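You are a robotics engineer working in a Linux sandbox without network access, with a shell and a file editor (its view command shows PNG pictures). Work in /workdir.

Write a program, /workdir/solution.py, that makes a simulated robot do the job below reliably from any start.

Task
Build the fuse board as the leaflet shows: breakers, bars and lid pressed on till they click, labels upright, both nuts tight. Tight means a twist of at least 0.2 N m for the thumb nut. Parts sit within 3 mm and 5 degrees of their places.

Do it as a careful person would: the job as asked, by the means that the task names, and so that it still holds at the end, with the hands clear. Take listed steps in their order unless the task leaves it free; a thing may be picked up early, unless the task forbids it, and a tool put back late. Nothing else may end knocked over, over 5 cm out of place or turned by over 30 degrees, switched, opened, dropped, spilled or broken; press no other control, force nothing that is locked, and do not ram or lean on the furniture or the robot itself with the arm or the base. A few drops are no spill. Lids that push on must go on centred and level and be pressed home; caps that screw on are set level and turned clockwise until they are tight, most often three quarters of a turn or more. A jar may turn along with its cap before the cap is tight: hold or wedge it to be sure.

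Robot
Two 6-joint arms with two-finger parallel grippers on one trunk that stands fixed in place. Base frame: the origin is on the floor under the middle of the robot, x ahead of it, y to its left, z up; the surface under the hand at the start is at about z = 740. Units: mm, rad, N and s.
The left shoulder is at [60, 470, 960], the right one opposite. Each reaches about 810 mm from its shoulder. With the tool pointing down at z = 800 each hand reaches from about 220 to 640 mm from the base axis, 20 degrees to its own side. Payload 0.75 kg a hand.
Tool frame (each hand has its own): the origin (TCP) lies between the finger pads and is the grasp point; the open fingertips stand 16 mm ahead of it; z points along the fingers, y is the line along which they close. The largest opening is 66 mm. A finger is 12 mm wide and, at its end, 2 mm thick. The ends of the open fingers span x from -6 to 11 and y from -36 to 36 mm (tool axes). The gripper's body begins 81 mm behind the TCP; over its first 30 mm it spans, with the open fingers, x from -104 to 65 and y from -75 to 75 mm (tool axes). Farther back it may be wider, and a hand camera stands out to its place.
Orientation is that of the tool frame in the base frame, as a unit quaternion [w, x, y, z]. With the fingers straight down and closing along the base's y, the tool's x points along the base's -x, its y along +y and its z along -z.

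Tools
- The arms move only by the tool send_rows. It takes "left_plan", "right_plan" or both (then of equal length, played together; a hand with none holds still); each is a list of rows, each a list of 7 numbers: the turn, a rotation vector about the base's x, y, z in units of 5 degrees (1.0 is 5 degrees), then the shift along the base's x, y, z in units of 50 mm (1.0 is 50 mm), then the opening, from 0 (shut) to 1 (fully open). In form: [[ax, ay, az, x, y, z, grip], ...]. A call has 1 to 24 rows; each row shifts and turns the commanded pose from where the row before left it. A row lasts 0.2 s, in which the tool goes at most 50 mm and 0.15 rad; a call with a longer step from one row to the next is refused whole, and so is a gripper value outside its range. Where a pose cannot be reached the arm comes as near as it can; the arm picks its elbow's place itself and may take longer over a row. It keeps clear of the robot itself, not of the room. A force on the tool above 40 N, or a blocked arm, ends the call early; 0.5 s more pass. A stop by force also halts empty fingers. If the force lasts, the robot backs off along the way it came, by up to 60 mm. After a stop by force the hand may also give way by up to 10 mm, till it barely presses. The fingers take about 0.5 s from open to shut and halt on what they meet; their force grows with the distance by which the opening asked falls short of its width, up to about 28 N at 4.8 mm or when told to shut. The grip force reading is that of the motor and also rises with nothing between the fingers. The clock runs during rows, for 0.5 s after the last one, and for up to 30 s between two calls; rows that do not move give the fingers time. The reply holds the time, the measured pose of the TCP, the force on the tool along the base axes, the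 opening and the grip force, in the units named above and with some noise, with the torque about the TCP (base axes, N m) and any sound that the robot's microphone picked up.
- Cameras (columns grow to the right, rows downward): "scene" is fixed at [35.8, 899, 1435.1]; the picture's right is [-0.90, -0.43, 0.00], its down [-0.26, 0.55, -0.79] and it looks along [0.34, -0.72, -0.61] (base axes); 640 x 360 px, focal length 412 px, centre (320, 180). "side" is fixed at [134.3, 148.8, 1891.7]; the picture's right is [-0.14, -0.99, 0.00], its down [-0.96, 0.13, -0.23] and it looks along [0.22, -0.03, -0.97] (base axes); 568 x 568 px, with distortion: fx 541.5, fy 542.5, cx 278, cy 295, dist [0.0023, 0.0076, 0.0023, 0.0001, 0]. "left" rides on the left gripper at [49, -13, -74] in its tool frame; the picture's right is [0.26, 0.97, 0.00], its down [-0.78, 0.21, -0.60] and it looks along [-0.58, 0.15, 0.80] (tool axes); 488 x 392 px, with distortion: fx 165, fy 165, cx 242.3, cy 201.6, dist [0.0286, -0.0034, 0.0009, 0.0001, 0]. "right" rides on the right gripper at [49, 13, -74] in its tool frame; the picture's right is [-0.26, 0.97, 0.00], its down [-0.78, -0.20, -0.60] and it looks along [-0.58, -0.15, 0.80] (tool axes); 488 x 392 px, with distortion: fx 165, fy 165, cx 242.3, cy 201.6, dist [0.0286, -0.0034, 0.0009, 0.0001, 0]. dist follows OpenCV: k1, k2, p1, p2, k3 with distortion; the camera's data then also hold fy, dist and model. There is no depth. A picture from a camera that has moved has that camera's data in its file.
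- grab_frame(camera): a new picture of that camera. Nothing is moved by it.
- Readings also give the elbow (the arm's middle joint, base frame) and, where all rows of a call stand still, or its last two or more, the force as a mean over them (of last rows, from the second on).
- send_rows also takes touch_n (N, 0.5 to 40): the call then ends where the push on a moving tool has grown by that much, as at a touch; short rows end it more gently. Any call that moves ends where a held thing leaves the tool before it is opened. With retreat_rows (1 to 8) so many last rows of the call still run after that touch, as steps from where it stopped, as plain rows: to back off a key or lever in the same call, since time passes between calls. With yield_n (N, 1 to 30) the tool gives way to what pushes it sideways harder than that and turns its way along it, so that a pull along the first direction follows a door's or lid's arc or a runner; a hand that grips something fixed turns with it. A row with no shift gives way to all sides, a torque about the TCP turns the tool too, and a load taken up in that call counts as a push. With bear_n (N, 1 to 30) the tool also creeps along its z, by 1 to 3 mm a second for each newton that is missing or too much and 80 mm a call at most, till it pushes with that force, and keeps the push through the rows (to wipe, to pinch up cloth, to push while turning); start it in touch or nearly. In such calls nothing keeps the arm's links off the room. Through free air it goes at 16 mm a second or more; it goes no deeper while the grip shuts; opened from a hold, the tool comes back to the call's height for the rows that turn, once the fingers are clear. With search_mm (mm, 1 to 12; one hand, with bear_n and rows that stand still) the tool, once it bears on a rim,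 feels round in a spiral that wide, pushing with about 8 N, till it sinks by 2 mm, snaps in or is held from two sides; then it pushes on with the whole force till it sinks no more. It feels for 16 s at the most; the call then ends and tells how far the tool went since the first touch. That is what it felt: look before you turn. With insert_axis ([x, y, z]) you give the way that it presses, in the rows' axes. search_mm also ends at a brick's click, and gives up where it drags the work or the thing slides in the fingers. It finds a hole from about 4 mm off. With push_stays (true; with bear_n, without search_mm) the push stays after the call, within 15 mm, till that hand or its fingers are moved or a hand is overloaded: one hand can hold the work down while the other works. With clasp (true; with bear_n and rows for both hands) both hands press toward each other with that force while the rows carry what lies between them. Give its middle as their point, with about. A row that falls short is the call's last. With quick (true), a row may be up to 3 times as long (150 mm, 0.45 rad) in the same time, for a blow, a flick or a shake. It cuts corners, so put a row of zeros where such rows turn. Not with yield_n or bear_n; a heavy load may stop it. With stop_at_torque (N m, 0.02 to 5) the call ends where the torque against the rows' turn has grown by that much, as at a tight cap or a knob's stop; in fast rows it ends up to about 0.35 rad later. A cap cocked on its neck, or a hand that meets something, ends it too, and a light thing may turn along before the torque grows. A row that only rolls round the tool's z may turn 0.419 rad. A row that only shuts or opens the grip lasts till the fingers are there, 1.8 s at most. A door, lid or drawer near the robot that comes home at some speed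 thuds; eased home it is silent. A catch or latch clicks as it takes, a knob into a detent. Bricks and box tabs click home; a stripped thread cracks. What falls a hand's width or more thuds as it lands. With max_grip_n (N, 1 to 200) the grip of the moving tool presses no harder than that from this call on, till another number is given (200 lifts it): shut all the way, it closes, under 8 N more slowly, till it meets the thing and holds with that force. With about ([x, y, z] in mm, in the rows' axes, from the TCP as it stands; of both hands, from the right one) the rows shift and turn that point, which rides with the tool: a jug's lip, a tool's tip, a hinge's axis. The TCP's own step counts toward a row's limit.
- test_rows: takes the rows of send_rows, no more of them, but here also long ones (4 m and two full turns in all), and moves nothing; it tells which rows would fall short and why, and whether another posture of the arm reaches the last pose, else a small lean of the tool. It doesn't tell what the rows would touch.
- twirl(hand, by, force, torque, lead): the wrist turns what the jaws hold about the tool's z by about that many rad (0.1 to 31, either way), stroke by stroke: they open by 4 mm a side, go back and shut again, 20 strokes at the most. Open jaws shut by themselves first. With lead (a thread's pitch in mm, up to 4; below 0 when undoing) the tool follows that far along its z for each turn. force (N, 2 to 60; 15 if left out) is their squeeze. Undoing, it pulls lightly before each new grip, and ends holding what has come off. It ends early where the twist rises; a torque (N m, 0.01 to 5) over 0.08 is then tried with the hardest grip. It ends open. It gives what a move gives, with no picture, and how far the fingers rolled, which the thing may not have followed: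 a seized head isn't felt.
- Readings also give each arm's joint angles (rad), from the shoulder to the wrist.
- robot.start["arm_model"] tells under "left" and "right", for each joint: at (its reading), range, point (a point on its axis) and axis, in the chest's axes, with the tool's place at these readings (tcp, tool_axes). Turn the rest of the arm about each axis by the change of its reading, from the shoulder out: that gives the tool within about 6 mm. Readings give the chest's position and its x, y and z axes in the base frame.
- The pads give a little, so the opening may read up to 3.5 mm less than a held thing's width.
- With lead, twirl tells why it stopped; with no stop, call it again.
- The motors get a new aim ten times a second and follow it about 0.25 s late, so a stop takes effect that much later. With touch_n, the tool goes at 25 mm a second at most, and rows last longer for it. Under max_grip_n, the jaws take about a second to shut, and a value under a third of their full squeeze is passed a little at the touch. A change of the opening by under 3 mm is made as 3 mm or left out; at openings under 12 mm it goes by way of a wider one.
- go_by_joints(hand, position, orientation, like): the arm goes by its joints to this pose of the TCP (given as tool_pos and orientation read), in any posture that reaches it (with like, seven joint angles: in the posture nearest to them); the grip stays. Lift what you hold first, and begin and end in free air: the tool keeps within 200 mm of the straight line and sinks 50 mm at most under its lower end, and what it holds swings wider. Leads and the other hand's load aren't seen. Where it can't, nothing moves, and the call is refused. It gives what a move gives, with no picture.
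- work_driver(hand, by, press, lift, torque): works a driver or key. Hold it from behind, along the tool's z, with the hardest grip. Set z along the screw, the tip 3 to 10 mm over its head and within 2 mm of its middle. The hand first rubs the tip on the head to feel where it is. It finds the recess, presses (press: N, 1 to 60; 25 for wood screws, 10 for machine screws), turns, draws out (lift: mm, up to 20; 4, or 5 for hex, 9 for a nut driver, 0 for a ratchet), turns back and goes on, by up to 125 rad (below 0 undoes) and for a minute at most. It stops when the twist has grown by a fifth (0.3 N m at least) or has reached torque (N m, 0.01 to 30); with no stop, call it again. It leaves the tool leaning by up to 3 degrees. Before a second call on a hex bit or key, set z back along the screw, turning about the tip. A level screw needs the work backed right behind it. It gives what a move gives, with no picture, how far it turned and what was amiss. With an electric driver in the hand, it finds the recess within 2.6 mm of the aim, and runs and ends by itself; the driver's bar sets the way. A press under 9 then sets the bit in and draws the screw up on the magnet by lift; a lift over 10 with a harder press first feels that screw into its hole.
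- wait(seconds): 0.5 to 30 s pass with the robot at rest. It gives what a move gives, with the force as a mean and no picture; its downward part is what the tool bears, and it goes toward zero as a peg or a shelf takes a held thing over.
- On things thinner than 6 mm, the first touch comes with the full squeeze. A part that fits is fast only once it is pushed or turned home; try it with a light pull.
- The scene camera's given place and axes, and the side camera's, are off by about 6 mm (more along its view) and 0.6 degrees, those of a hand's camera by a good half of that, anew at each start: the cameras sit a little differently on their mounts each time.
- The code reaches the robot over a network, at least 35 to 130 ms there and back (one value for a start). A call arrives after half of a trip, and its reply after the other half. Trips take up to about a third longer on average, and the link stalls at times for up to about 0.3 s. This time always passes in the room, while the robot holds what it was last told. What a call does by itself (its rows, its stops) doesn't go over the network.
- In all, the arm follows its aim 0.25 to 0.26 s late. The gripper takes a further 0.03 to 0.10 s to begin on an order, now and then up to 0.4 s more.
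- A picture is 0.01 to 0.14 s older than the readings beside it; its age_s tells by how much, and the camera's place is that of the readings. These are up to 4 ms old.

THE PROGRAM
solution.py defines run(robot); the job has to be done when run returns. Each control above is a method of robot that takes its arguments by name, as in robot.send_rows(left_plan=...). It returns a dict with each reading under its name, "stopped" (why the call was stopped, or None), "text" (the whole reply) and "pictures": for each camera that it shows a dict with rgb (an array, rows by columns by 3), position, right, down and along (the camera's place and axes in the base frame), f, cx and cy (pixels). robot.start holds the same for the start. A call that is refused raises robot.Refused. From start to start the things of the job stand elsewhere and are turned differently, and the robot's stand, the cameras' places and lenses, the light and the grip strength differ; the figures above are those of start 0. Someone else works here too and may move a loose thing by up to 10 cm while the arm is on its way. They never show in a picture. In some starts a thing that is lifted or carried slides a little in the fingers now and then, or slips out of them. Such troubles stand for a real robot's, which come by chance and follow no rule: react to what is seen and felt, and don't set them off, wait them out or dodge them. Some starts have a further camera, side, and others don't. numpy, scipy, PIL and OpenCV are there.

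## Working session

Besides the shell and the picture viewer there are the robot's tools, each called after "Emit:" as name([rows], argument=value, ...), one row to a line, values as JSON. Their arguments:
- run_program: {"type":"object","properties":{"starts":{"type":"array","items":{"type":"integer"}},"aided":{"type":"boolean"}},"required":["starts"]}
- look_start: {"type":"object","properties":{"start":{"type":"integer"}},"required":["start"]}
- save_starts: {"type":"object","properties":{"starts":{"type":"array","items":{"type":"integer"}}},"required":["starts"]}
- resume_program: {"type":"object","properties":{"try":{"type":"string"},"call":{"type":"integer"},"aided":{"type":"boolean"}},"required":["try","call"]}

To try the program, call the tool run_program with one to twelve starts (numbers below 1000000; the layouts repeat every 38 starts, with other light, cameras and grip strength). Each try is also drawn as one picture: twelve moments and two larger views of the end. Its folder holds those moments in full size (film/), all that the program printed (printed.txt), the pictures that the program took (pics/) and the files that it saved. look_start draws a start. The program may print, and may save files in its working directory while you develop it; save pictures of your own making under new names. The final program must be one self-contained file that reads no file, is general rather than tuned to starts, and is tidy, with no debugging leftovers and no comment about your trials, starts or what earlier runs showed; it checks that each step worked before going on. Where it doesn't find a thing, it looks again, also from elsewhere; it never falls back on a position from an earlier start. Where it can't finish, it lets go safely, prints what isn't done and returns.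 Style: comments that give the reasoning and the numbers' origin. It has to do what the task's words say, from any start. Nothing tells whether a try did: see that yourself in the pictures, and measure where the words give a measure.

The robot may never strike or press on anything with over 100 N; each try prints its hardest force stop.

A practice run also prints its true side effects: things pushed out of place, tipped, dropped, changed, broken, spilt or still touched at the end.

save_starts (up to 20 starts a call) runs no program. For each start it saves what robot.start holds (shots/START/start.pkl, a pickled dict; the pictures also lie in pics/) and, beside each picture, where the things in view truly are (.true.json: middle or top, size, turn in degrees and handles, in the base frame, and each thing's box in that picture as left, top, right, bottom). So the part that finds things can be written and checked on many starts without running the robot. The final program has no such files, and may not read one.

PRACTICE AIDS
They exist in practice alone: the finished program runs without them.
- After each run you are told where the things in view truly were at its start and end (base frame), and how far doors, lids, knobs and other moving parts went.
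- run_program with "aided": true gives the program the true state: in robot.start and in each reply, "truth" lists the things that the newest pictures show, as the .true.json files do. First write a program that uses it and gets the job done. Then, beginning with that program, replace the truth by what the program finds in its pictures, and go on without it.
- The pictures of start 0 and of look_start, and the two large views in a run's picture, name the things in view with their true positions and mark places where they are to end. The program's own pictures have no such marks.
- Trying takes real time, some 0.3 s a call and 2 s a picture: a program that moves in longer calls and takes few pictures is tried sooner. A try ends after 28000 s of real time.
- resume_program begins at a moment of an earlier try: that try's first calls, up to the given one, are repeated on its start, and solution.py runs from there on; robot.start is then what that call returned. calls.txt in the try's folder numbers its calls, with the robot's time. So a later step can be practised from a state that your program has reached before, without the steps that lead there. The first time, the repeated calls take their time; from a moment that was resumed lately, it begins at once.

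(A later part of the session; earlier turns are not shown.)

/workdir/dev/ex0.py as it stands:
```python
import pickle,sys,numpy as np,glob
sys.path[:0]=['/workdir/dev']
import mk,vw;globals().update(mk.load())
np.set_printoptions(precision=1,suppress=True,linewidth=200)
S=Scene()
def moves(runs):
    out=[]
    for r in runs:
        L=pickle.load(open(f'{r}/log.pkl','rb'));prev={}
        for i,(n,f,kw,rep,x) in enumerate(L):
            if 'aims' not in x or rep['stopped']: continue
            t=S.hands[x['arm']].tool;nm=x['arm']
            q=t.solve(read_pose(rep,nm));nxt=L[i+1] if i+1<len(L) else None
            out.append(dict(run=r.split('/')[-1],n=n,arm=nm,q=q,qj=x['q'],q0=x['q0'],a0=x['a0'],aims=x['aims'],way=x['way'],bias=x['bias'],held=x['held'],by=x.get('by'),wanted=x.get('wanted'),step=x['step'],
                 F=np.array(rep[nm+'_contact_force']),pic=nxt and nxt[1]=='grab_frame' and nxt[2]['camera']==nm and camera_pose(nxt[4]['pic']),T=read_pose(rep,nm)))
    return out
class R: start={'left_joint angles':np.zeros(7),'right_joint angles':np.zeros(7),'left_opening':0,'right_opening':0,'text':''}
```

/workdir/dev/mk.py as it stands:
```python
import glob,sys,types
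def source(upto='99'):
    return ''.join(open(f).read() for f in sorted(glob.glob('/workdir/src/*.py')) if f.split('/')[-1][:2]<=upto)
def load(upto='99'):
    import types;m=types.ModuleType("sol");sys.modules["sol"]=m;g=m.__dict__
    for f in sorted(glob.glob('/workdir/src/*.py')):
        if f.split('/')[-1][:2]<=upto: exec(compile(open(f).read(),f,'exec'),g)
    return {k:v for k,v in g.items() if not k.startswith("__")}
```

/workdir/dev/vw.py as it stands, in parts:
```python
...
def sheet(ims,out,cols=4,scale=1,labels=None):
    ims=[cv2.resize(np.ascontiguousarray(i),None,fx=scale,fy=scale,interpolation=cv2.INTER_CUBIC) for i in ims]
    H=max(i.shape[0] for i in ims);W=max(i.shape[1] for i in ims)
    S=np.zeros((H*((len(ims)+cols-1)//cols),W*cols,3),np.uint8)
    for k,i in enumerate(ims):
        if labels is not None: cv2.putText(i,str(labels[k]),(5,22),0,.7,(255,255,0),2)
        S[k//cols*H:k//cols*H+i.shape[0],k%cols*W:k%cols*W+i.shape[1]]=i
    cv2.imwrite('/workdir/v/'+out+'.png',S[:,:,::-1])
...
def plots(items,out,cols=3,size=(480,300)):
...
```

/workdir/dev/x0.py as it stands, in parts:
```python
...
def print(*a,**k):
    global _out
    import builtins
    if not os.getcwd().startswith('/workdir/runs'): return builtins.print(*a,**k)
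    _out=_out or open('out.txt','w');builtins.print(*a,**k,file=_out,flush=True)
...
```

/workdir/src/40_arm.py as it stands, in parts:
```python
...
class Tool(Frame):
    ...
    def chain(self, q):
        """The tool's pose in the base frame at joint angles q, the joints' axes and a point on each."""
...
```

```bash
cd /workdir; ./py /tmp/a3.py; cat dev/vw.py; python3 - <<'E'
import pickle
E
cat > /tmp/a4.py <<'E'
from ex0 import *
L=pickle.load(open('/workdir/runs/011_start5/log.pkl','rb'))
for e in L[30:34]: print(e[0],e[1],{k:v for k,v in e[3].items() if not k.startswith(('right','chest'))}, {k:v for k,v in e[4].get('pic',{}).items() if k!='rgb'})
E
./py /tmp/a4.py; sed -n 25,40p runs/011_start5/calls.txt | cut -c1-200
```

```text
travel left 127 median [-0.4  0.4  0.3] mad [1.2 1.  2.1]
travel right 78 median [-0.3  0.  -0. ] mad [1.5 1.1 2.1]
up left 65 median [-1.   0.6 -4.3] mad [0.9 1.1 3.4]
up right 25 median [-0.5 -0.8 -5. ] mad [0.5 0.9 1.9]
pickdown left 106 median [-0.2 -0.   0.9] mad [0.8 1.1 1.3]
pickdown right 55 median [-0.2 -0.1  1.1] mad [1.4 0.7 1.2]
insert1 left 30 median [ 0.3  0.1 -0.7] mad [1.1 0.7 1.5]
insert1 right 8 median [-0.3 -0.4 -1.4] mad [1.5 0.6 1.6]
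insert2 left 37 median [-0.1  0.1 -0.9] mad [0.8 1.  1.8]
insert2 right 10 median [-0.4 -0.1 -2.4] mad [1.5 0.6 2.8]
0 261 [ 1.7  1.2  0.2  1.1 -0.4 -0.5] mad 2.1 ac [-0.04, -0.11, 0.03, -0.04, 0.06]
1 503 [11.5  0.3 -3.8 -0.6 -2.1  1.7 -1.1 -3.6 -3.6 -9.8] mad 4.3 ac [0.33, 0.2, 0.08, 0.08, 0.07]
2 462 [ 6.5  1.3 -2.1 -0.4 -0.2 -2.   5.   2.3  1.8] mad 6.8 ac [0.3, 0.09, 0.07, 0.01, 0.14]
3 450 [ 0.5  2.2 -3.8  1.4  1.2  1.8 -0.1 -4. ] mad 4.1 ac [0.3, 0.12, 0.15, 0.07, 0.08]
4 506 [ 3.7  0.6 -0.5 -0.7 -0.2 -4.1 -0.6  3.9] mad 5.7 ac [0.27, 0.06, 0.02, -0.02, 0.04]
5 491 [ 2.5  1.6 -0.3  1.4  0.7  5.5] mad 6.1 ac [0.26, 0.2, 0.11, 0.04, -0.02]
import pickle,cv2,numpy as np
def pics(run):
    L=pickle.load(open(f'/workdir/runs/{run}/log.pkl','rb'))
    return [(c,r) for k,c,r in L if k=='pic']
def sheet(ims,out,cols=4,scale=1,labels=None):
    ims=[cv2.resize(np.ascontiguousarray(i),None,fx=scale,fy=scale,interpolation=cv2.INTER_CUBIC) for i in ims]
    H=max(i.shape[0] for i in ims);W=max(i.shape[1] for i in ims)
    S=np.zeros((H*((len(ims)+cols-1)//cols),W*cols,3),np.uint8)
    for k,i in enumerate(ims):
        if labels is not None: cv2.putText(i,str(labels[k]),(5,22),0,.7,(255,255,0),2)
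        S[k//cols*H:k//cols*H+i.shape[0],k%cols*W:k%cols*W+i.shape[1]]=i
    cv2.imwrite('/workdir/v/'+out+'.png',S[:,:,::-1])
def zoom(im,x0,y0,x1,y1,s=4,gamma=1,grid=20):
    a=im[y0:y1,x0:x1].astype(np.float32)/255
    a=(cv2.resize(a**gamma,None,fx=s,fy=s,interpolation=cv2.INTER_CUBIC).clip(0,1)*255).astype(np.uint8).copy()
    if grid:
        for x in range(-(-x0//grid)*grid,x1,grid):
            cv2.putText(a,str(x),(int((x-x0+.5)*s)-12,12),0,.4,(255,255,0),1)
            for y in range(-(-y0//grid)*grid,y1,grid): cv2.circle(a,(int((x-x0+.5)*s),int((y-y0+.5)*s)),1,(255,0,255),-1)
        for y in range(-(-y0//grid)*grid,y1,grid): cv2.putText(a,str(y),(0,int((y-y0+.5)*s)+4),0,.4,(255,255,0),1)
    return a
def plots(items,out,cols=3,size=(480,300)):
    "items: (title,[(x,y),...],line)"
    ims=[];C=[(200,0,0),(0,130,0),(0,0,220),(200,120,0),(150,0,150),(0,140,140)]
    for it in items:
        title,series=it[:2];line=len(it)<3 or it[2]
        W,H=size;im=np.full((H,W,3),255,np.uint8)
        xs=np.concatenate([np.ravel(s[0]) for s in series]);ys=np.concatenate([np.ravel(s[1]) for s in series])
        x0,x1,y0,y1=xs.min(),xs.max()+1e-9,ys.min(),ys.max()+1e-9
        f=lambda x,y:(int(50+(x-x0)/(x1-x0)*(W-60)),int(H-20-(y-y0)/(y1-y0)*(H-42)))
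        for k in range(5):
            x=x0+(x1-x0)*k/4;y=y0+(y1-y0)*k/4
            cv2.line(im,f(x,y0),f(x,y1),(225,)*3);cv2.line(im,f(x0,y),f(x1,y),(225,)*3)
            cv2.putText(im,'%.4g'%x,(f(x,y0)[0]-28,H-4),0,.38,(0,0,0));cv2.putText(im,'%.4g'%y,(0,f(x0,y)[1]+4),0,.38,(0,0,0))
        for s,c in zip(series,C*5):
            p=[f(a,b) for a,b in zip(*s)]
            for a in p: cv2.circle(im,a,2,c,-1)
            if line: cv2.polylines(im,[np.array(p)],False,c,1,cv2.LINE_AA)
        cv2.putText(im,title,(60,14),0,.5,(0,0,0));ims.append(im)
    sheet(ims,out,cols)
31 grab_frame {'stopped': None, 'taken': ''} {'position': array([455.7, 120.7, 882.8]), 'right': array([-1. , -0.2,  0. ]), 'down': array([-0.2,  0.8,  0.6]), 'along': array([-0.1,  0.6, -0.8]), 'f': 165.0, 'cx': 242.3, 'cy': 201.6, 'fy': 165.0, 'dist': array([ 0., -0.,  0.,  0.,  0.]), 'model': 'radial', 'age_s': 0.09}
32 send_rows {'stopped': None, 't': 60.5, 'left_tool_pos': [443.1, 170.0, 804.4], 'left_orientation': [-0.002, -0.693, 0.721, 0.017], 'left_contact_force': [-10.8, 9.6, 1.4], 'left_wrist_torque': [-0.19, -0.19, 0.01], 'left_opening': 11.7, 'left_grasp_force': 32.8, 'left_joint angles': [0.665, 0.679, 0.0, 1.424, -0.002, 1.072, 2.196], 'left_elbow': [245.1, 324.9, 1155.9], "left joints allow a turn about the tool's z of": [5.236, -0.873]} {}
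33 send_rows {'stopped': None, 't': 62.3, 'left_tool_pos': [445.1, 167.8, 798.6], 'left_orientation': [-0.002, -0.695, 0.719, 0.008], 'left_contact_force': [-9.3, 4.9, 10.1], 'left_wrist_torque': [-0.19, -0.13, -0.04], 'left_opening': 11.7, 'left_grasp_force': 32.6, 'left_joint angles': [0.665, 0.688, 0.0, 1.428, 0.003, 1.042, 2.199], 'left_elbow': [246.0, 324.1, 1153.8], "left joints allow a turn about the tool's z of": [5.236, -0.873]} {}
34 send_rows {'stopped': None, 't': 64.1, 'left_tool_pos': [446.4, 167.0, 798.4], 'left_orientation': [-0.002, -0.693, 0.721, 0.004], 'left_contact_force': [-10.8, 5.3, 30.2], 'left_wrist_torque': [0.11, 0.58, -0.14], 'left_opening': 11.7, 'left_grasp_force': 32.7, 'left_joint angles': [0.665, 0.688, 0.0, 1.429, 0.003, 1.033, 2.192], 'left_elbow': [246.0, 324.1, 1153.8], "left joints allow a turn about the tool's z of": [5.236, -0.873]} {}
25 50.1 s send_rows
26 51.3 s send_rows
27 56.7 s send_rows
28 57.5 s send_rows
29 57.6 s grab_frame
30 58.9 s send_rows
31 59.0 s grab_frame
32 60.5 s send_rows
33 62.3 s send_rows
34 64.1 s send_rows
35 65.5 s send_rows
36 66.7 s send_rows
37 66.8 s grab_frame
38 68.1 s send_rows
39 69.9 s send_rows
40 71.7 s send_rows
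```

```bash
cd /workdir; cat >> dev/ex0.py <<'E'
def free_moves(pat='/workdir/runs/011*[15]'):
    M=moves(sorted(glob.glob(pat)));A={n:Arm(R,S,n) for n in S.hands}
    for m in M:
        t=S.hands[m['arm']].tool;T,axes,points=t.chain(m['q']);m['sag']=A[m['arm']].sag(m['q'])
        m['tau']=-np.array([a@(np.cross(T[:3,3]-p,m['F'])/1000+m['M']) for a,p in zip(axes,points)]);m['kind']=None
        if m['by'] and m['step']:
            m['err']=gap(t.chain(m['wanted'])[0],T)[:3];m['dz']=t.chain(m['wanted'])[0][2,3]-t.chain(m['q0'])[0][2,3]
            m['kind']='travel' if m['by']=='travel' else None if m['by']!='line' else 'up' if m['dz']>2 else 'pickdown' if m['held'] is None else 'insert1' if m['pic'] is not False and m['pic'] is not None else 'insert2' if -8<m['dz'] else None
    return M
E
sed -i "s/F=np.array(rep\[nm+'_contact_force'\]),/F=np.array(rep[nm+'_contact_force']),M=np.array(rep[nm+'_wrist_torque']),t=rep['t'],/" dev/ex0.py
cat > /tmp/a5.py <<'E'
from ex0 import *
M=[m for m in free_moves() if m['kind']]
keys=sorted({(m['run'],m['arm']) for m in M})
it=[]
for j in range(6):
    it.append((f'j{j} tau vs lead',[(np.array([1e3*(m['aims'][-1]-m['qj']-m['sag'])[j] for m in M if (m['run'],m['arm'])==k]).clip(-40,40),[m['tau'][j] for m in M if (m['run'],m['arm'])==k]) for k in keys],False))
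for j in range(6):
    it.append((f'j{j} lead vs moved',[(np.array([1e3*(m['qj']-m['q0'])[j] for m in M if (m['run'],m['arm'])==k]).clip(-60,60),np.array([1e3*(m['aims'][-1]-m['qj']-m['sag'])[j] for m in M if (m['run'],m['arm'])==k]).clip(-40,40)) for k in keys],False))
vw.plots(it,'a')
E
./py /tmp/a5.py
```

```text
(no output)
```

View /workdir/v/a.png

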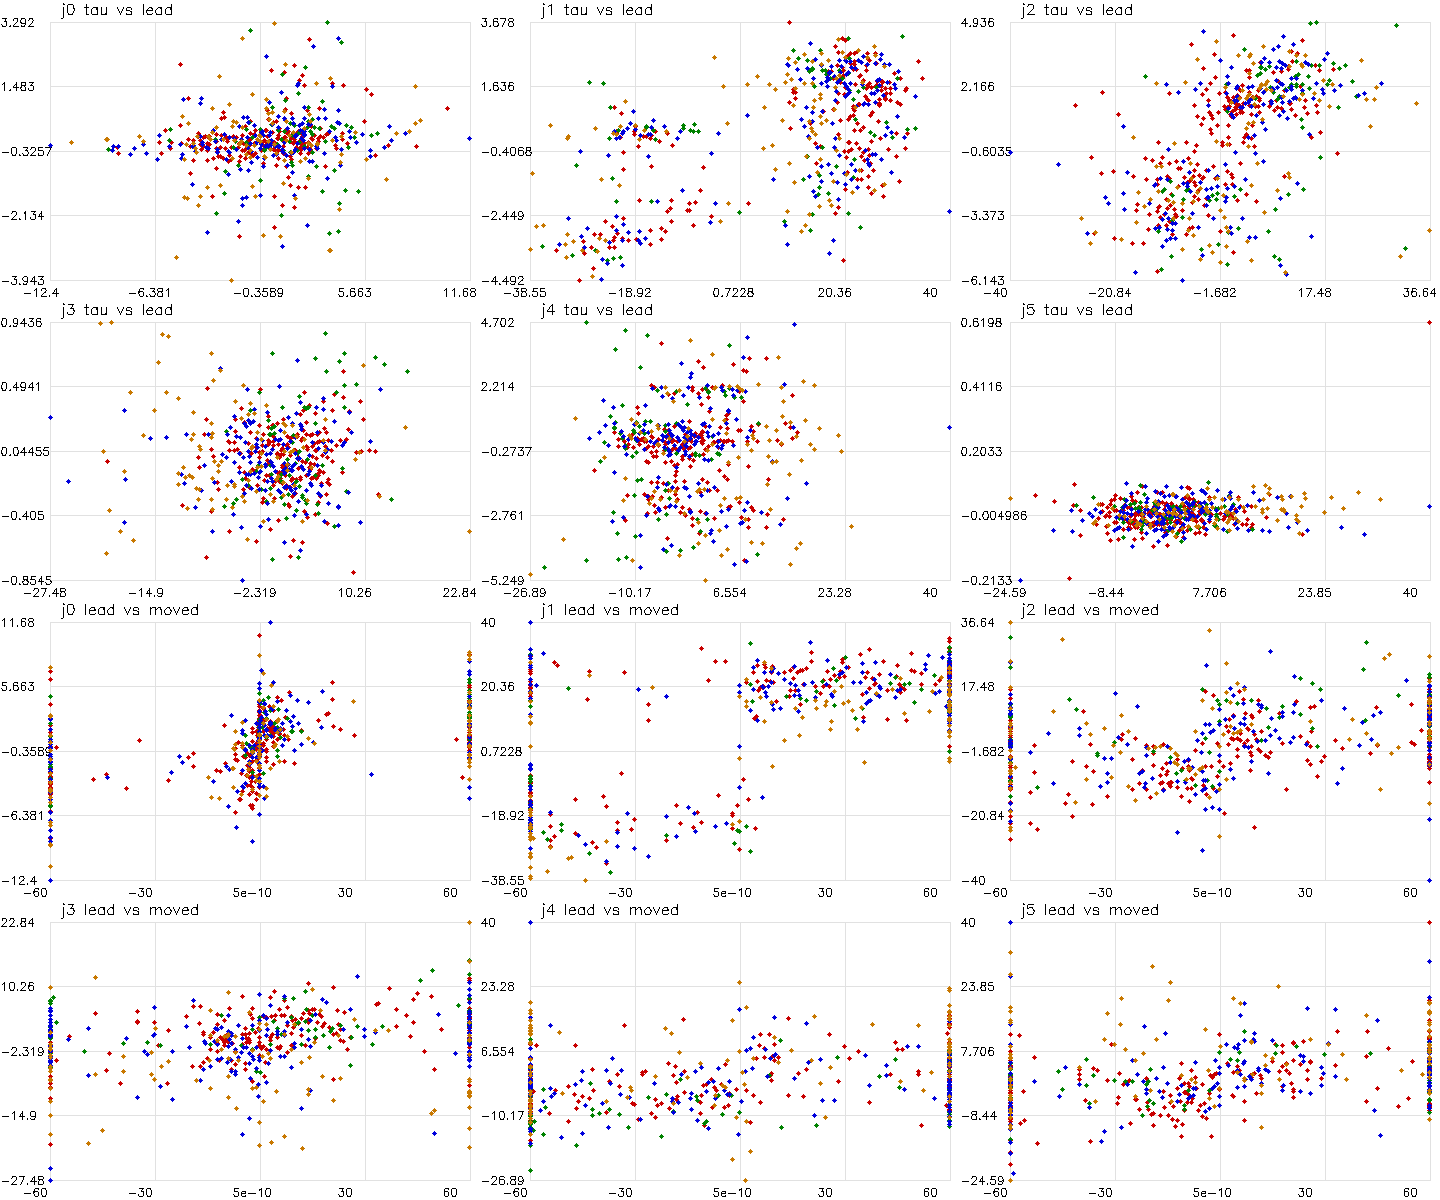

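```bash
cd /workdir; cat > /tmp/a6.py <<'E'
from ex0 import *
M=free_moves('/workdir/runs/011*5')
L=[m for m in M if m['arm']=='left']
for m in L[8:75]:
    print(m['n'],'%-8s'%m['kind'],len(m['aims']),'daim',(1e3*(m['aims'][-1]-m['a0'])).round().astype(int),'dq',(1e3*(m['qj']-m['q0'])).round().astype(int),'lead',(1e3*(m['aims'][-1]-m['qj']-m['sag'])).round().astype(int),m['tau'],m.get('err',''))
F=[m for m in L if m['kind']]
vw.plots([(f'j{j}',[([m['n'] for m in F],[1e3*(m['aims'][-1]-m['qj']-m['sag']-FRICTION*m['way'])[j] for m in F])]) for j in range(6)],'a',cols=2,size=(740,300))
E
./py /tmp/a6.py
```

```text
25 pickdown 3 daim [ -2   2 -14  -6  10   1] dq [-5  4  0 -1  8 -2] lead [ -4  26 -12  -6   0  -2] [-0.1 -0.5 -3.3 -0.2 -1.5 -0.1] [-1.6  1.6 -0.4]
26 None     2 daim [0 0 0 0 0 0] dq [ 0  2 -3 -6  4  2] lead [-4 24 -9  0 -4 -4] [-0.4 -0.5 -3.4 -0.2 -1.6 -0.1] 
28 travel   25 daim [ -69  249 -674   14  431 1688] dq [ -72  249 -683   14  431 1682] lead [-1 23  6  0 -4  3] [0.4 2.4 2.1 0.1 0.4 0. ] [-0.2  0.8 -0.3]
30 insert1  3 daim [ 7 27 -4 -8 -8 13] dq [  6  29  -6  -8 -13  18] lead [ 2 25  1 -1  1 -2] [ 0.1  2.3  2.1 -0.1  0.4 -0.1] [-0.9  0.  -1.8]
32 insert2  4 daim [  4  15 -27 -12  18   8] dq [  4  21 -21 -13  19   3] lead [  2  21 -11   0   4   4] [ 0.4 -1.3 -4.5  0.1 -2.6 -0. ] [-1.6  1.  -2.1]
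33 None     6 daim [ -3  20  20   5 -37   3] dq [  0   9   4   5 -30   3] lead [-2 32  4 -1 -3  4] [-1.   3.5 -0.9 -0.4 -1.9  0. ] [ 0.4 -1.2  5. ]
34 None     6 daim [ -2  32   4  -5 -32   1] dq [ 0  0  1  0 -9 -7] lead [ -3  64   7  -6 -26  12] [-1.4 12.4  3.  -0.6 -2.9  0.1] [ 1.7 -2.  19.7]
35 None     4 daim [  2 -31  -2   3  38  -4] dq [0 0 0 0 4 7] lead [-1 34  6 -3  8  1] [-0.4  5.   2.4 -0.2  0.1  0. ] 
36 up       3 daim [ -3 -63 -25  -5  37   1] dq [ -5  -7 -14  -3  42   0] lead [  1 -22  -5  -5   3   2] [ 0.3 -2.9 -2.   0.  -0.1 -0.1] [ 0.8  1.6 -4.7]
38 insert2  3 daim [  8  44 -11  -6   8   8] dq [  4   6 -12  -9   4   7] lead [  6  20 -11  -4  10   5] [-0.3 -1.1 -4.4 -0.1 -2.6  0. ] [ 1.2  0.8 -0.9]
39 None     6 daim [  2  22  23   3 -39  -3] dq [  5  14   2  -2 -17   2] lead [  3  28  10   1 -12  -1] [ 0.1  5.7  2.5 -0.1 -0.6 -0.1] [ 0.2 -1.9  5.1]
40 None     6 daim [ -7  31   6   4 -35  -5] dq [ -1  -1   3   6 -14 -12] lead [ -3  60  13  -1 -32   7] [-0.4 14.6  5.2 -0.2 -2.3  0.1] [ 1.5 -2.5 19.4]
41 None     4 daim [  3 -28  -3  -3  39   4] dq [0 0 0 3 2 5] lead [-1 32 10 -7  4  6] [-0.3  5.6  1.8 -0.2 -0.6  0. ] 
42 up       3 daim [ -4 -63 -25  -6  37   6] dq [ -4 -13  -1 -12  36   7] lead [  0 -18 -14  -1   5   5] [ 0.1 -3.2 -2.1 -0.  -0.1  0. ] [-0.1  2.8 -5.5]
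44 insert2  3 daim [11 43 -9 -7  6  9] dq [  9   8 -19  -5   9  11] lead [  2  20 -10  -3   5   3] [ 0.4 -1.5 -4.4  0.1 -2.5  0. ] [-0.3 -0.6 -0.4]
45 None     6 daim [ -5  21  25  -1 -41  -6] dq [ -2  17  14  -2 -40   0] lead [-2 25  1 -2  4 -3] [ 0.1  1.9  1.1 -0.  -0.1 -0. ] [ 0.3 -0.3  0.3]
46 None     5 daim [  1  29   4   2 -27  -1] dq [  0  32  -3  -2 -21   0] lead [-1 23  7  2 -2 -4] [-0.   2.4  1.9 -0.1  0.4 -0. ] [ 0.2 -0.5  0.7]
47 None     2 daim [  2 -17  -9  -2   0   5] dq [0 0 0 0 0 0] lead [ 1  6 -2  0 -2  1] [-0.1 -1.3 -1.5 -0.1 -0.5 -0. ] 
48 None     2 daim [0 0 0 0 0 0] dq [2 0 0 0 0 0] lead [-1  6 -2  0 -2  1] [ 0.2 -0.8 -1.3 -0.  -0.5 -0. ] 
49 up       5 daim [ -1 -85 -29   4  94  -7] dq [ -2 -63 -16   0  88   0] lead [ -1 -17 -13   4   4  -6] [ 0.1 -3.2 -2.1  0.  -0.1  0. ] [-1.7  2.  -4.3]
52 travel   31 daim [  -71  -434   880    28  -432 -3374] dq [  -71  -470   850    30  -424 -3378] lead [-1 19  8  1 -3 -1] [-0.1  1.5  1.4 -0.1  0.1 -0. ] [ 0.7 -0.1 -0.4]
54 pickdown 3 daim [  6  38 -25   8 -13 -16] dq [  1  35 -10   2 -17 -16] lead [  7  25 -11   2   0   3] [-0.  -0.7 -3.5  0.1 -2.   0.1] [0.3 1.3 0.3]
55 pickdown 5 daim [  3  85  27   7 -96   0] dq [ 10  86  13   0 -96   5] lead [ 0 26  2  9  0 -2] [0.2 1.8 1.7 0.2 0.2 0.1] [-1.3 -0.9  0.7]
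56 None     2 daim [0 0 0 0 0 0] dq [2 0 0 0 0 9] lead [ -2  26   1   9   0 -11] [ 0.4  1.5  0.4  0.2 -0.2  0. ] 
58 travel   41 daim [  157   453 -1093   -19   611  3471] dq [  150   467 -1109   -12   623  3450] lead [  5  12  25   2 -12  10] [ 0.2  2.2  1.9 -0.1  0.5 -0. ] [ 2.7 -0.1 -0.8]
60 insert1  4 daim [-17  38 -31  32  22 -19] dq [ -9  37 -30  26  21  -8] lead [ -2  16  15   6 -10  -2] [0.  2.3 1.7 0.1 0.2 0. ] [ 0.8 -0.3  1.6]
62 insert2  4 daim [  0  15 -22   2  12  -1] dq [ -1  17 -10   2   3  -1] lead [ 0 19 -5  4  2  0] [-0.1 -1.9 -5.1  0.1 -3.4  0. ] [ 0.4  0.6 -0.1]
63 None     6 daim [  4  19  21   1 -35  -1] dq [  2  21   9   1 -29   0] lead [ 2 18  7  4 -4 -1] [ 0.4  1.5  0.4  0.2 -0.5  0. ] [ 0.1  0.5 -0.3]
64 None     5 daim [ -2  24   4   0 -29  -2] dq [  0  26   0   2 -27  -3] lead [ 1 16 11  2 -7  0] [-0.3  1.9  0.9 -0.1 -0.1  0. ] [ 0.2 -0.4  0.3]
65 None     2 daim [  0 -14 -10  -2   5   3] dq [0 0 0 2 0 0] lead [ 1  2  1 -1 -2  3] [-0.5 -2.5 -4.3 -0.  -2.5 -0. ] 
66 None     2 daim [0 0 0 0 0 0] dq [ 0  0 -2  2  2  0] lead [ 1  2  3 -3 -4  3] [-0.1 -2.3 -3.9  0.1 -2.2  0. ] 
67 up       5 daim [ -6 -73 -41   0  94   5] dq [ -2 -44 -40  -6  96   5] lead [ -3 -28   3   3  -5   3] [-0.3 -2.9 -1.8 -0.1 -0.1  0. ] [-1.1  1.  -5. ]
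69 travel   16 daim [ -667 -1198   986   -39   202 -2238] dq [ -663 -1219   973   -38   192 -2228] lead [ -7 -22   9   0   7  -6] [-0.1  0.   2.9 -0.2  2.  -0.1] [ 1.3 -0.5 -0.9]
103 travel   35 daim [ 1110  1365  -993  -631 -1057 -2379] dq [ 1103  1352  -995  -604 -1038 -2412] lead [  0  12   9 -25  -8  26] [ 1.   0.6 -2.7 -0.2 -2.  -0. ] [-2.3 -1.4 -1.6]
105 pickdown 5 daim [ -17   37  -82  209   82 -189] dq [ -13   36  -76  176   72 -157] lead [-3 15 -1  5  3 -6] [-0.  -0.3 -2.8 -0.2 -1.7 -0. ] [ 0.6 -0.2  1.5]
106 pickdown 5 daim [  5  58 -14 -42 -46  49] dq [  0  59 -15 -25 -45  25] lead [  1  14   0 -12   1  18] [ 0.6  0.5 -2.2 -0.1 -1.8 -0. ] [ 0.3 -1.2  1.5]
107 None     2 daim [0 0 0 0 0 0] dq [ 0  2 -6  9  2 -7] lead [  1  12   6 -21  -1  25] [ 0.2 -0.4 -3.7 -0.1 -2.2  0.1] 
109 travel   46 daim [-475 -261  408 -561  119 3933] dq [-473 -276  416 -583  120 3958] lead [-1 27 -4  3 -5  0] [-0.3  1.9  1.3  0.2  0.1 -0. ] [-1.2  3.2  2.1]
111 insert1  5 daim [  19   36   38 -263  -23  272] dq [  18   43   35 -240  -19  248] lead [  2  24  -7 -19  -7  21] [ 1.5  1.1 -2.3 -0.5 -1.7 -0.1] [-1.5  0.3  0.2]
113 insert2  6 daim [   9   13   30 -119   19  125] dq [  10   18    7 -106   16  112] lead [  3  21  12 -27  -1  30] [-0.2  2.1  1.7  0.3  0.3 -0.1] [-0.1  0.9  0.9]
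114 None     6 daim [  0  28 -21 -39 -12  45] dq [  0  19   0 -63  -4  73] lead [ 3 30 -9 -3 -9  2] [ 0.7  2.4 -0.9 -0.3 -1.6 -0.2] [ 0.7 -0.8  6.6]
115 None     4 daim [ -3   9  18  31 -12 -24] dq [ -3   2  -1  21 -10   0] lead [  3  37  11   7 -10 -22] [ 1.   6.2  4.3  0.5 -0.6 -0.3] 
116 None     4 daim [  0  22   8  -2 -10  10] dq [ -4   1   3 -12 -14  17] lead [  7  58  16  17  -6 -30] [ 0.4 10.9  7.3  0.7 -0.4 -0.4] 
117 None     4 daim [ 0 16  8  2 -9  5] dq [-1  0  0  3 -4  0] lead [  8  74  23  16 -11 -25] [ 1.2 14.6  9.9  1.1 -1.2 -0.5] 
118 None     4 daim [ 0 14  8  5 -8  1] dq [ 0 -1  0  0 -1  0] lead [  8  89  32  21 -19 -24] [ 2.4 16.5 10.4  1.4 -2.  -0.5] 
119 up       5 daim [   7 -132  -19   19   51  -58] dq [  3 -18   4  28  19 -59] lead [ 12 -25   9  12  14 -23] [ 0.  -4.5  3.   0.5  2.3 -0.2] [ 0.3  1.7 -6.8]
121 up       4 daim [  2  -4 -10 -12  12  21] dq [ 11  -4  -5  15  23 -22] lead [  4 -21  -2 -10   4  14] [-0.3 -4.  -1.7 -0.4  0.8  0. ] [-1.8 -0.8 -1.4]
122 None     6 daim [ -9  66  -6 -49 -15  58] dq [ -2  20  -3 -47  -5  54] lead [ -3  25  -5 -12  -6  18] [ 1.2  1.8 -2.1 -0.5 -1.7 -0. ] [-0.2  0.   3.1]
123 None     4 daim [  3  15  16  21 -13 -10] dq [ -5   4   0  14 -14   2] lead [ 5 36 11 -5 -5  7] [ 0.6  5.6  3.8  0.6 -0.5 -0.1] 
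124 None     4 daim [  0  25   7  -4 -11  13] dq [  0   2   2 -15  -4  21] lead [  5  58  16   6 -12  -1] [ 0.5 11.8  6.9  1.  -0.5 -0.1] 
125 None     4 daim [ 0 15  8  3 -9  3] dq [ -4   0   3 -11 -10  14] lead [  9  74  20  20 -11 -12] [ 1.4 14.6  7.6  0.9 -1.1 -0.2] 
126 None     4 daim [ 0 15  8  4 -9  2] dq [-1  0  0  4 -7  2] lead [ 10  88  28  20 -13 -12] [ 1.3 18.  10.9  1.4 -1.1 -0.3] 
127 None     2 daim [ -9 -86 -26 -25  13  18] dq [  0  -4   0  10   0 -11] lead [  1   6   2 -15  -1  17] [-0.3  0.9  0.6 -0.   0.6  0. ] 
128 None     2 daim [0 0 0 0 0 0] dq [ 0 -2  0  0  0  0] lead [  1   8   2 -15  -1  17] [-0.4  1.   0.6  0.   0.5  0.1] 
129 up       5 daim [  -5 -111   28  124   15 -147] dq [  -4  -82   21  115   10 -139] lead [  0 -22  10  -5   5   9] [-1.6 -2.5  1.5  0.3  1.9  0.1] [-1.1  1.1 -5.9]
131 travel   23 daim [-245  146 -474 1565  403  635] dq [-238   99 -457 1557  405  647] lead [-6 27 -9  1  8 -7] [ 0.1  2.5  1.9 -0.1  0.5  0. ] [-2.9 -0.3  0.3]
133 pickdown 6 daim [ 21  35  27 -29 -67  43] dq [ 15  39  11 -30 -54  44] lead [ 0 28  1  1 -5 -7] [-0.4  2.3 -0.7 -0.1 -1.6  0. ] [-1.5 -0.3  3.1]
134 None     4 daim [-3 18 16 -4 18  0] dq [ -2  -2   7   5  -5 -10] lead [-1 47 10 -9 18  3] [ 0.1 11.8 10.2 -0.7  4.   0. ] 
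135 None     4 daim [ 0 16 10 -2 10  0] dq [ 2  0  1  0 10 -2] lead [ -3  64  19 -11  18   4] [-0.5 12.6  9.8 -0.9  3.4  0. ] 
136 None     2 daim [  3 -60 -20   7 -17   0] dq [-2  0 -1 -2  0  4] lead [ 2  3  0 -2  1  1] [ 0.2 -2.7 -2.8  0.2 -1.1 -0. ] 
137 up       5 daim [ -2 -74 -37 -16  89  28] dq [  0 -46 -33 -21  89  29] lead [ -1 -25  -4   2   1  -1] [-0.5 -3.8 -2.6 -0.  -0.6 -0.1] [-1.2  1.4 -6. ]
139 travel   20 daim [ -405 -1217  1061  -198   491 -2449] dq [ -406 -1242  1033  -194   499 -2448] lead [  1 -15  18  -2  -7   0] [-0.2  0.6  3.6 -0.2  2.1 -0.1] [-0.1  1.7  3.1]
154 travel   18 daim [ 1168  1394 -1062  -888  -493  1532] dq [ 1165  1381 -1042  -881  -499  1527] lead [ 4 19 -4 -4 -1  6] [ 1.5 -0.  -2.6 -0.5 -2.6 -0. ] [ 0.1 -1.1  1.5]
156 pickdown 3 daim [ -1  31 -33  13  11   4] dq [  1  34 -34   8   7  -1] lead [  3  22 -12   3   7   5] [ 2.6 -0.8 -3.5 -0.4 -3.   0.1] [-0.7 -0.8  0.2]
157 pickdown 5 daim [ -3  57 -14 -28 -35  46] dq [  0  61 -29 -17 -19  33] lead [ 0 18  2 -8 -9 18] [ 2.3 -0.3 -3.5 -0.5 -3.5  0. ] [-0.1 -1.8  2.3]
158 pickdown 3 daim [ -2 -29  18  -2  -4   7] dq [ 0  0  3 -9 -7 15] lead [ -2 -10  17  -1  -6  10] [-1.   0.2  2.   0.3  1.8 -0. ] [ 0.8 -2.   2.1]
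159 None     2 daim [0 0 0 0 0 0] dq [ 0  0  4 -4 -4 -1] lead [ -2 -10  13   3  -2  11] [ 0.5 -0.8 -0.8 -0.  -0.2  0.1] 
```

View /workdir/v/a.png

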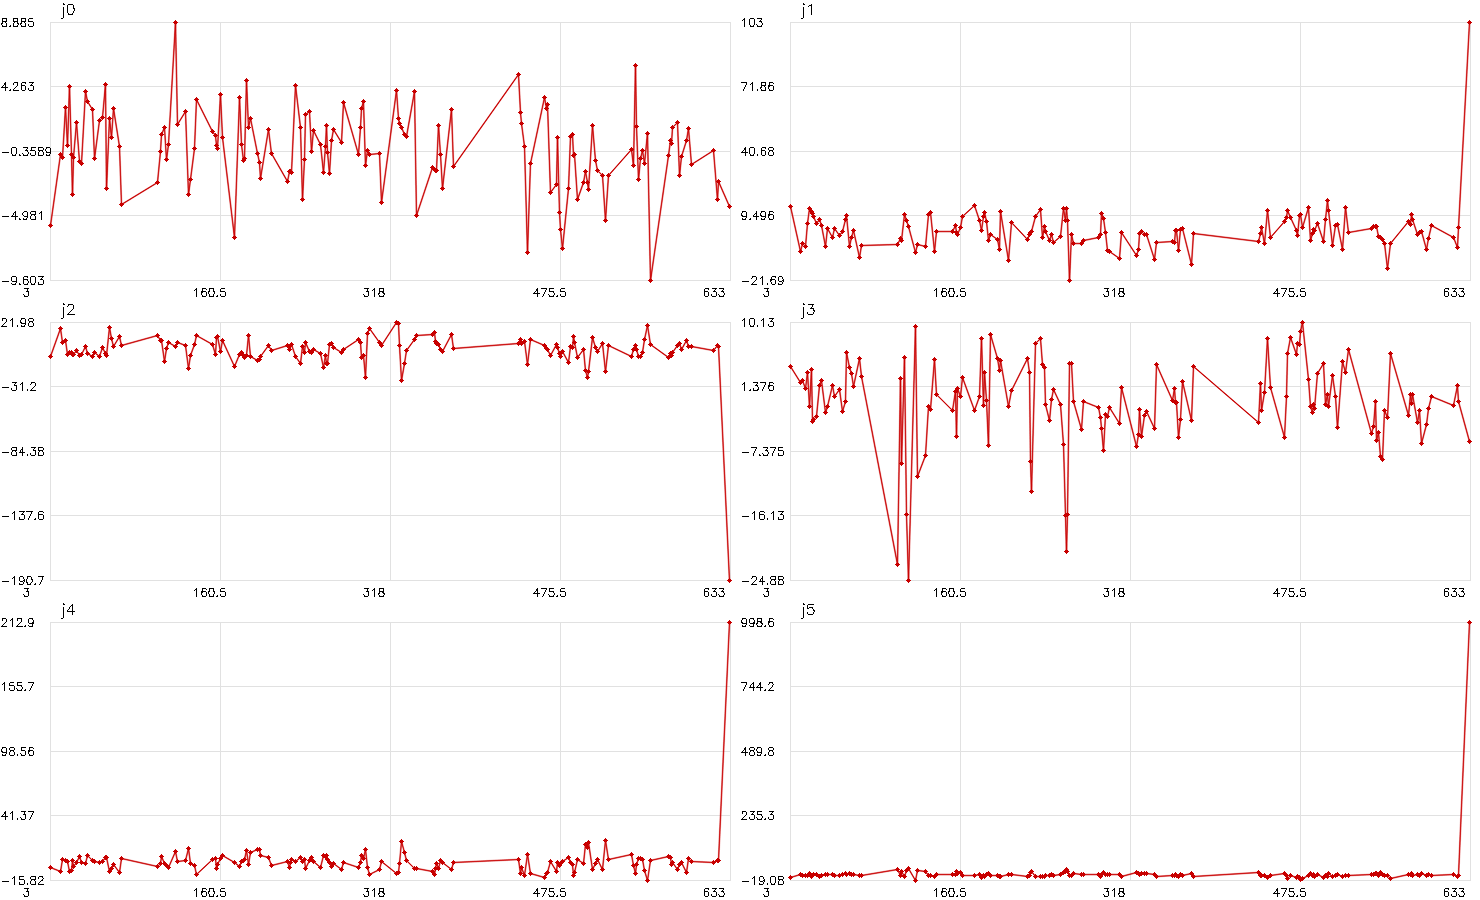

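```bash
cd /workdir; cat > dev/ovs.py <<'E'
"ovs.py run n1,n2.. [x0 y0 x1 y1] : sheet of overlays"
import sys,cv2,vw
r=sys.argv[1];ns=sys.argv[2].split(',');b=[int(a) for a in sys.argv[3:7]] or [0,0,976,784];w=b[2]-b[0]
cols=3 if len(ns)>4 else 2 if len(ns)>1 else 1
vw.sheet([cv2.imread('/workdir/runs/%s/ov/%04d.jpg'%(r,int(n)))[b[1]:b[3],b[0]:b[2],::-1] for n in ns],'a',cols,min(1470/cols/w,2.5),ns)
E
./py dev/ovs.py 011_start5 112,120,130,164,181,188 290 190 690 530
```

```text
(no output)
```

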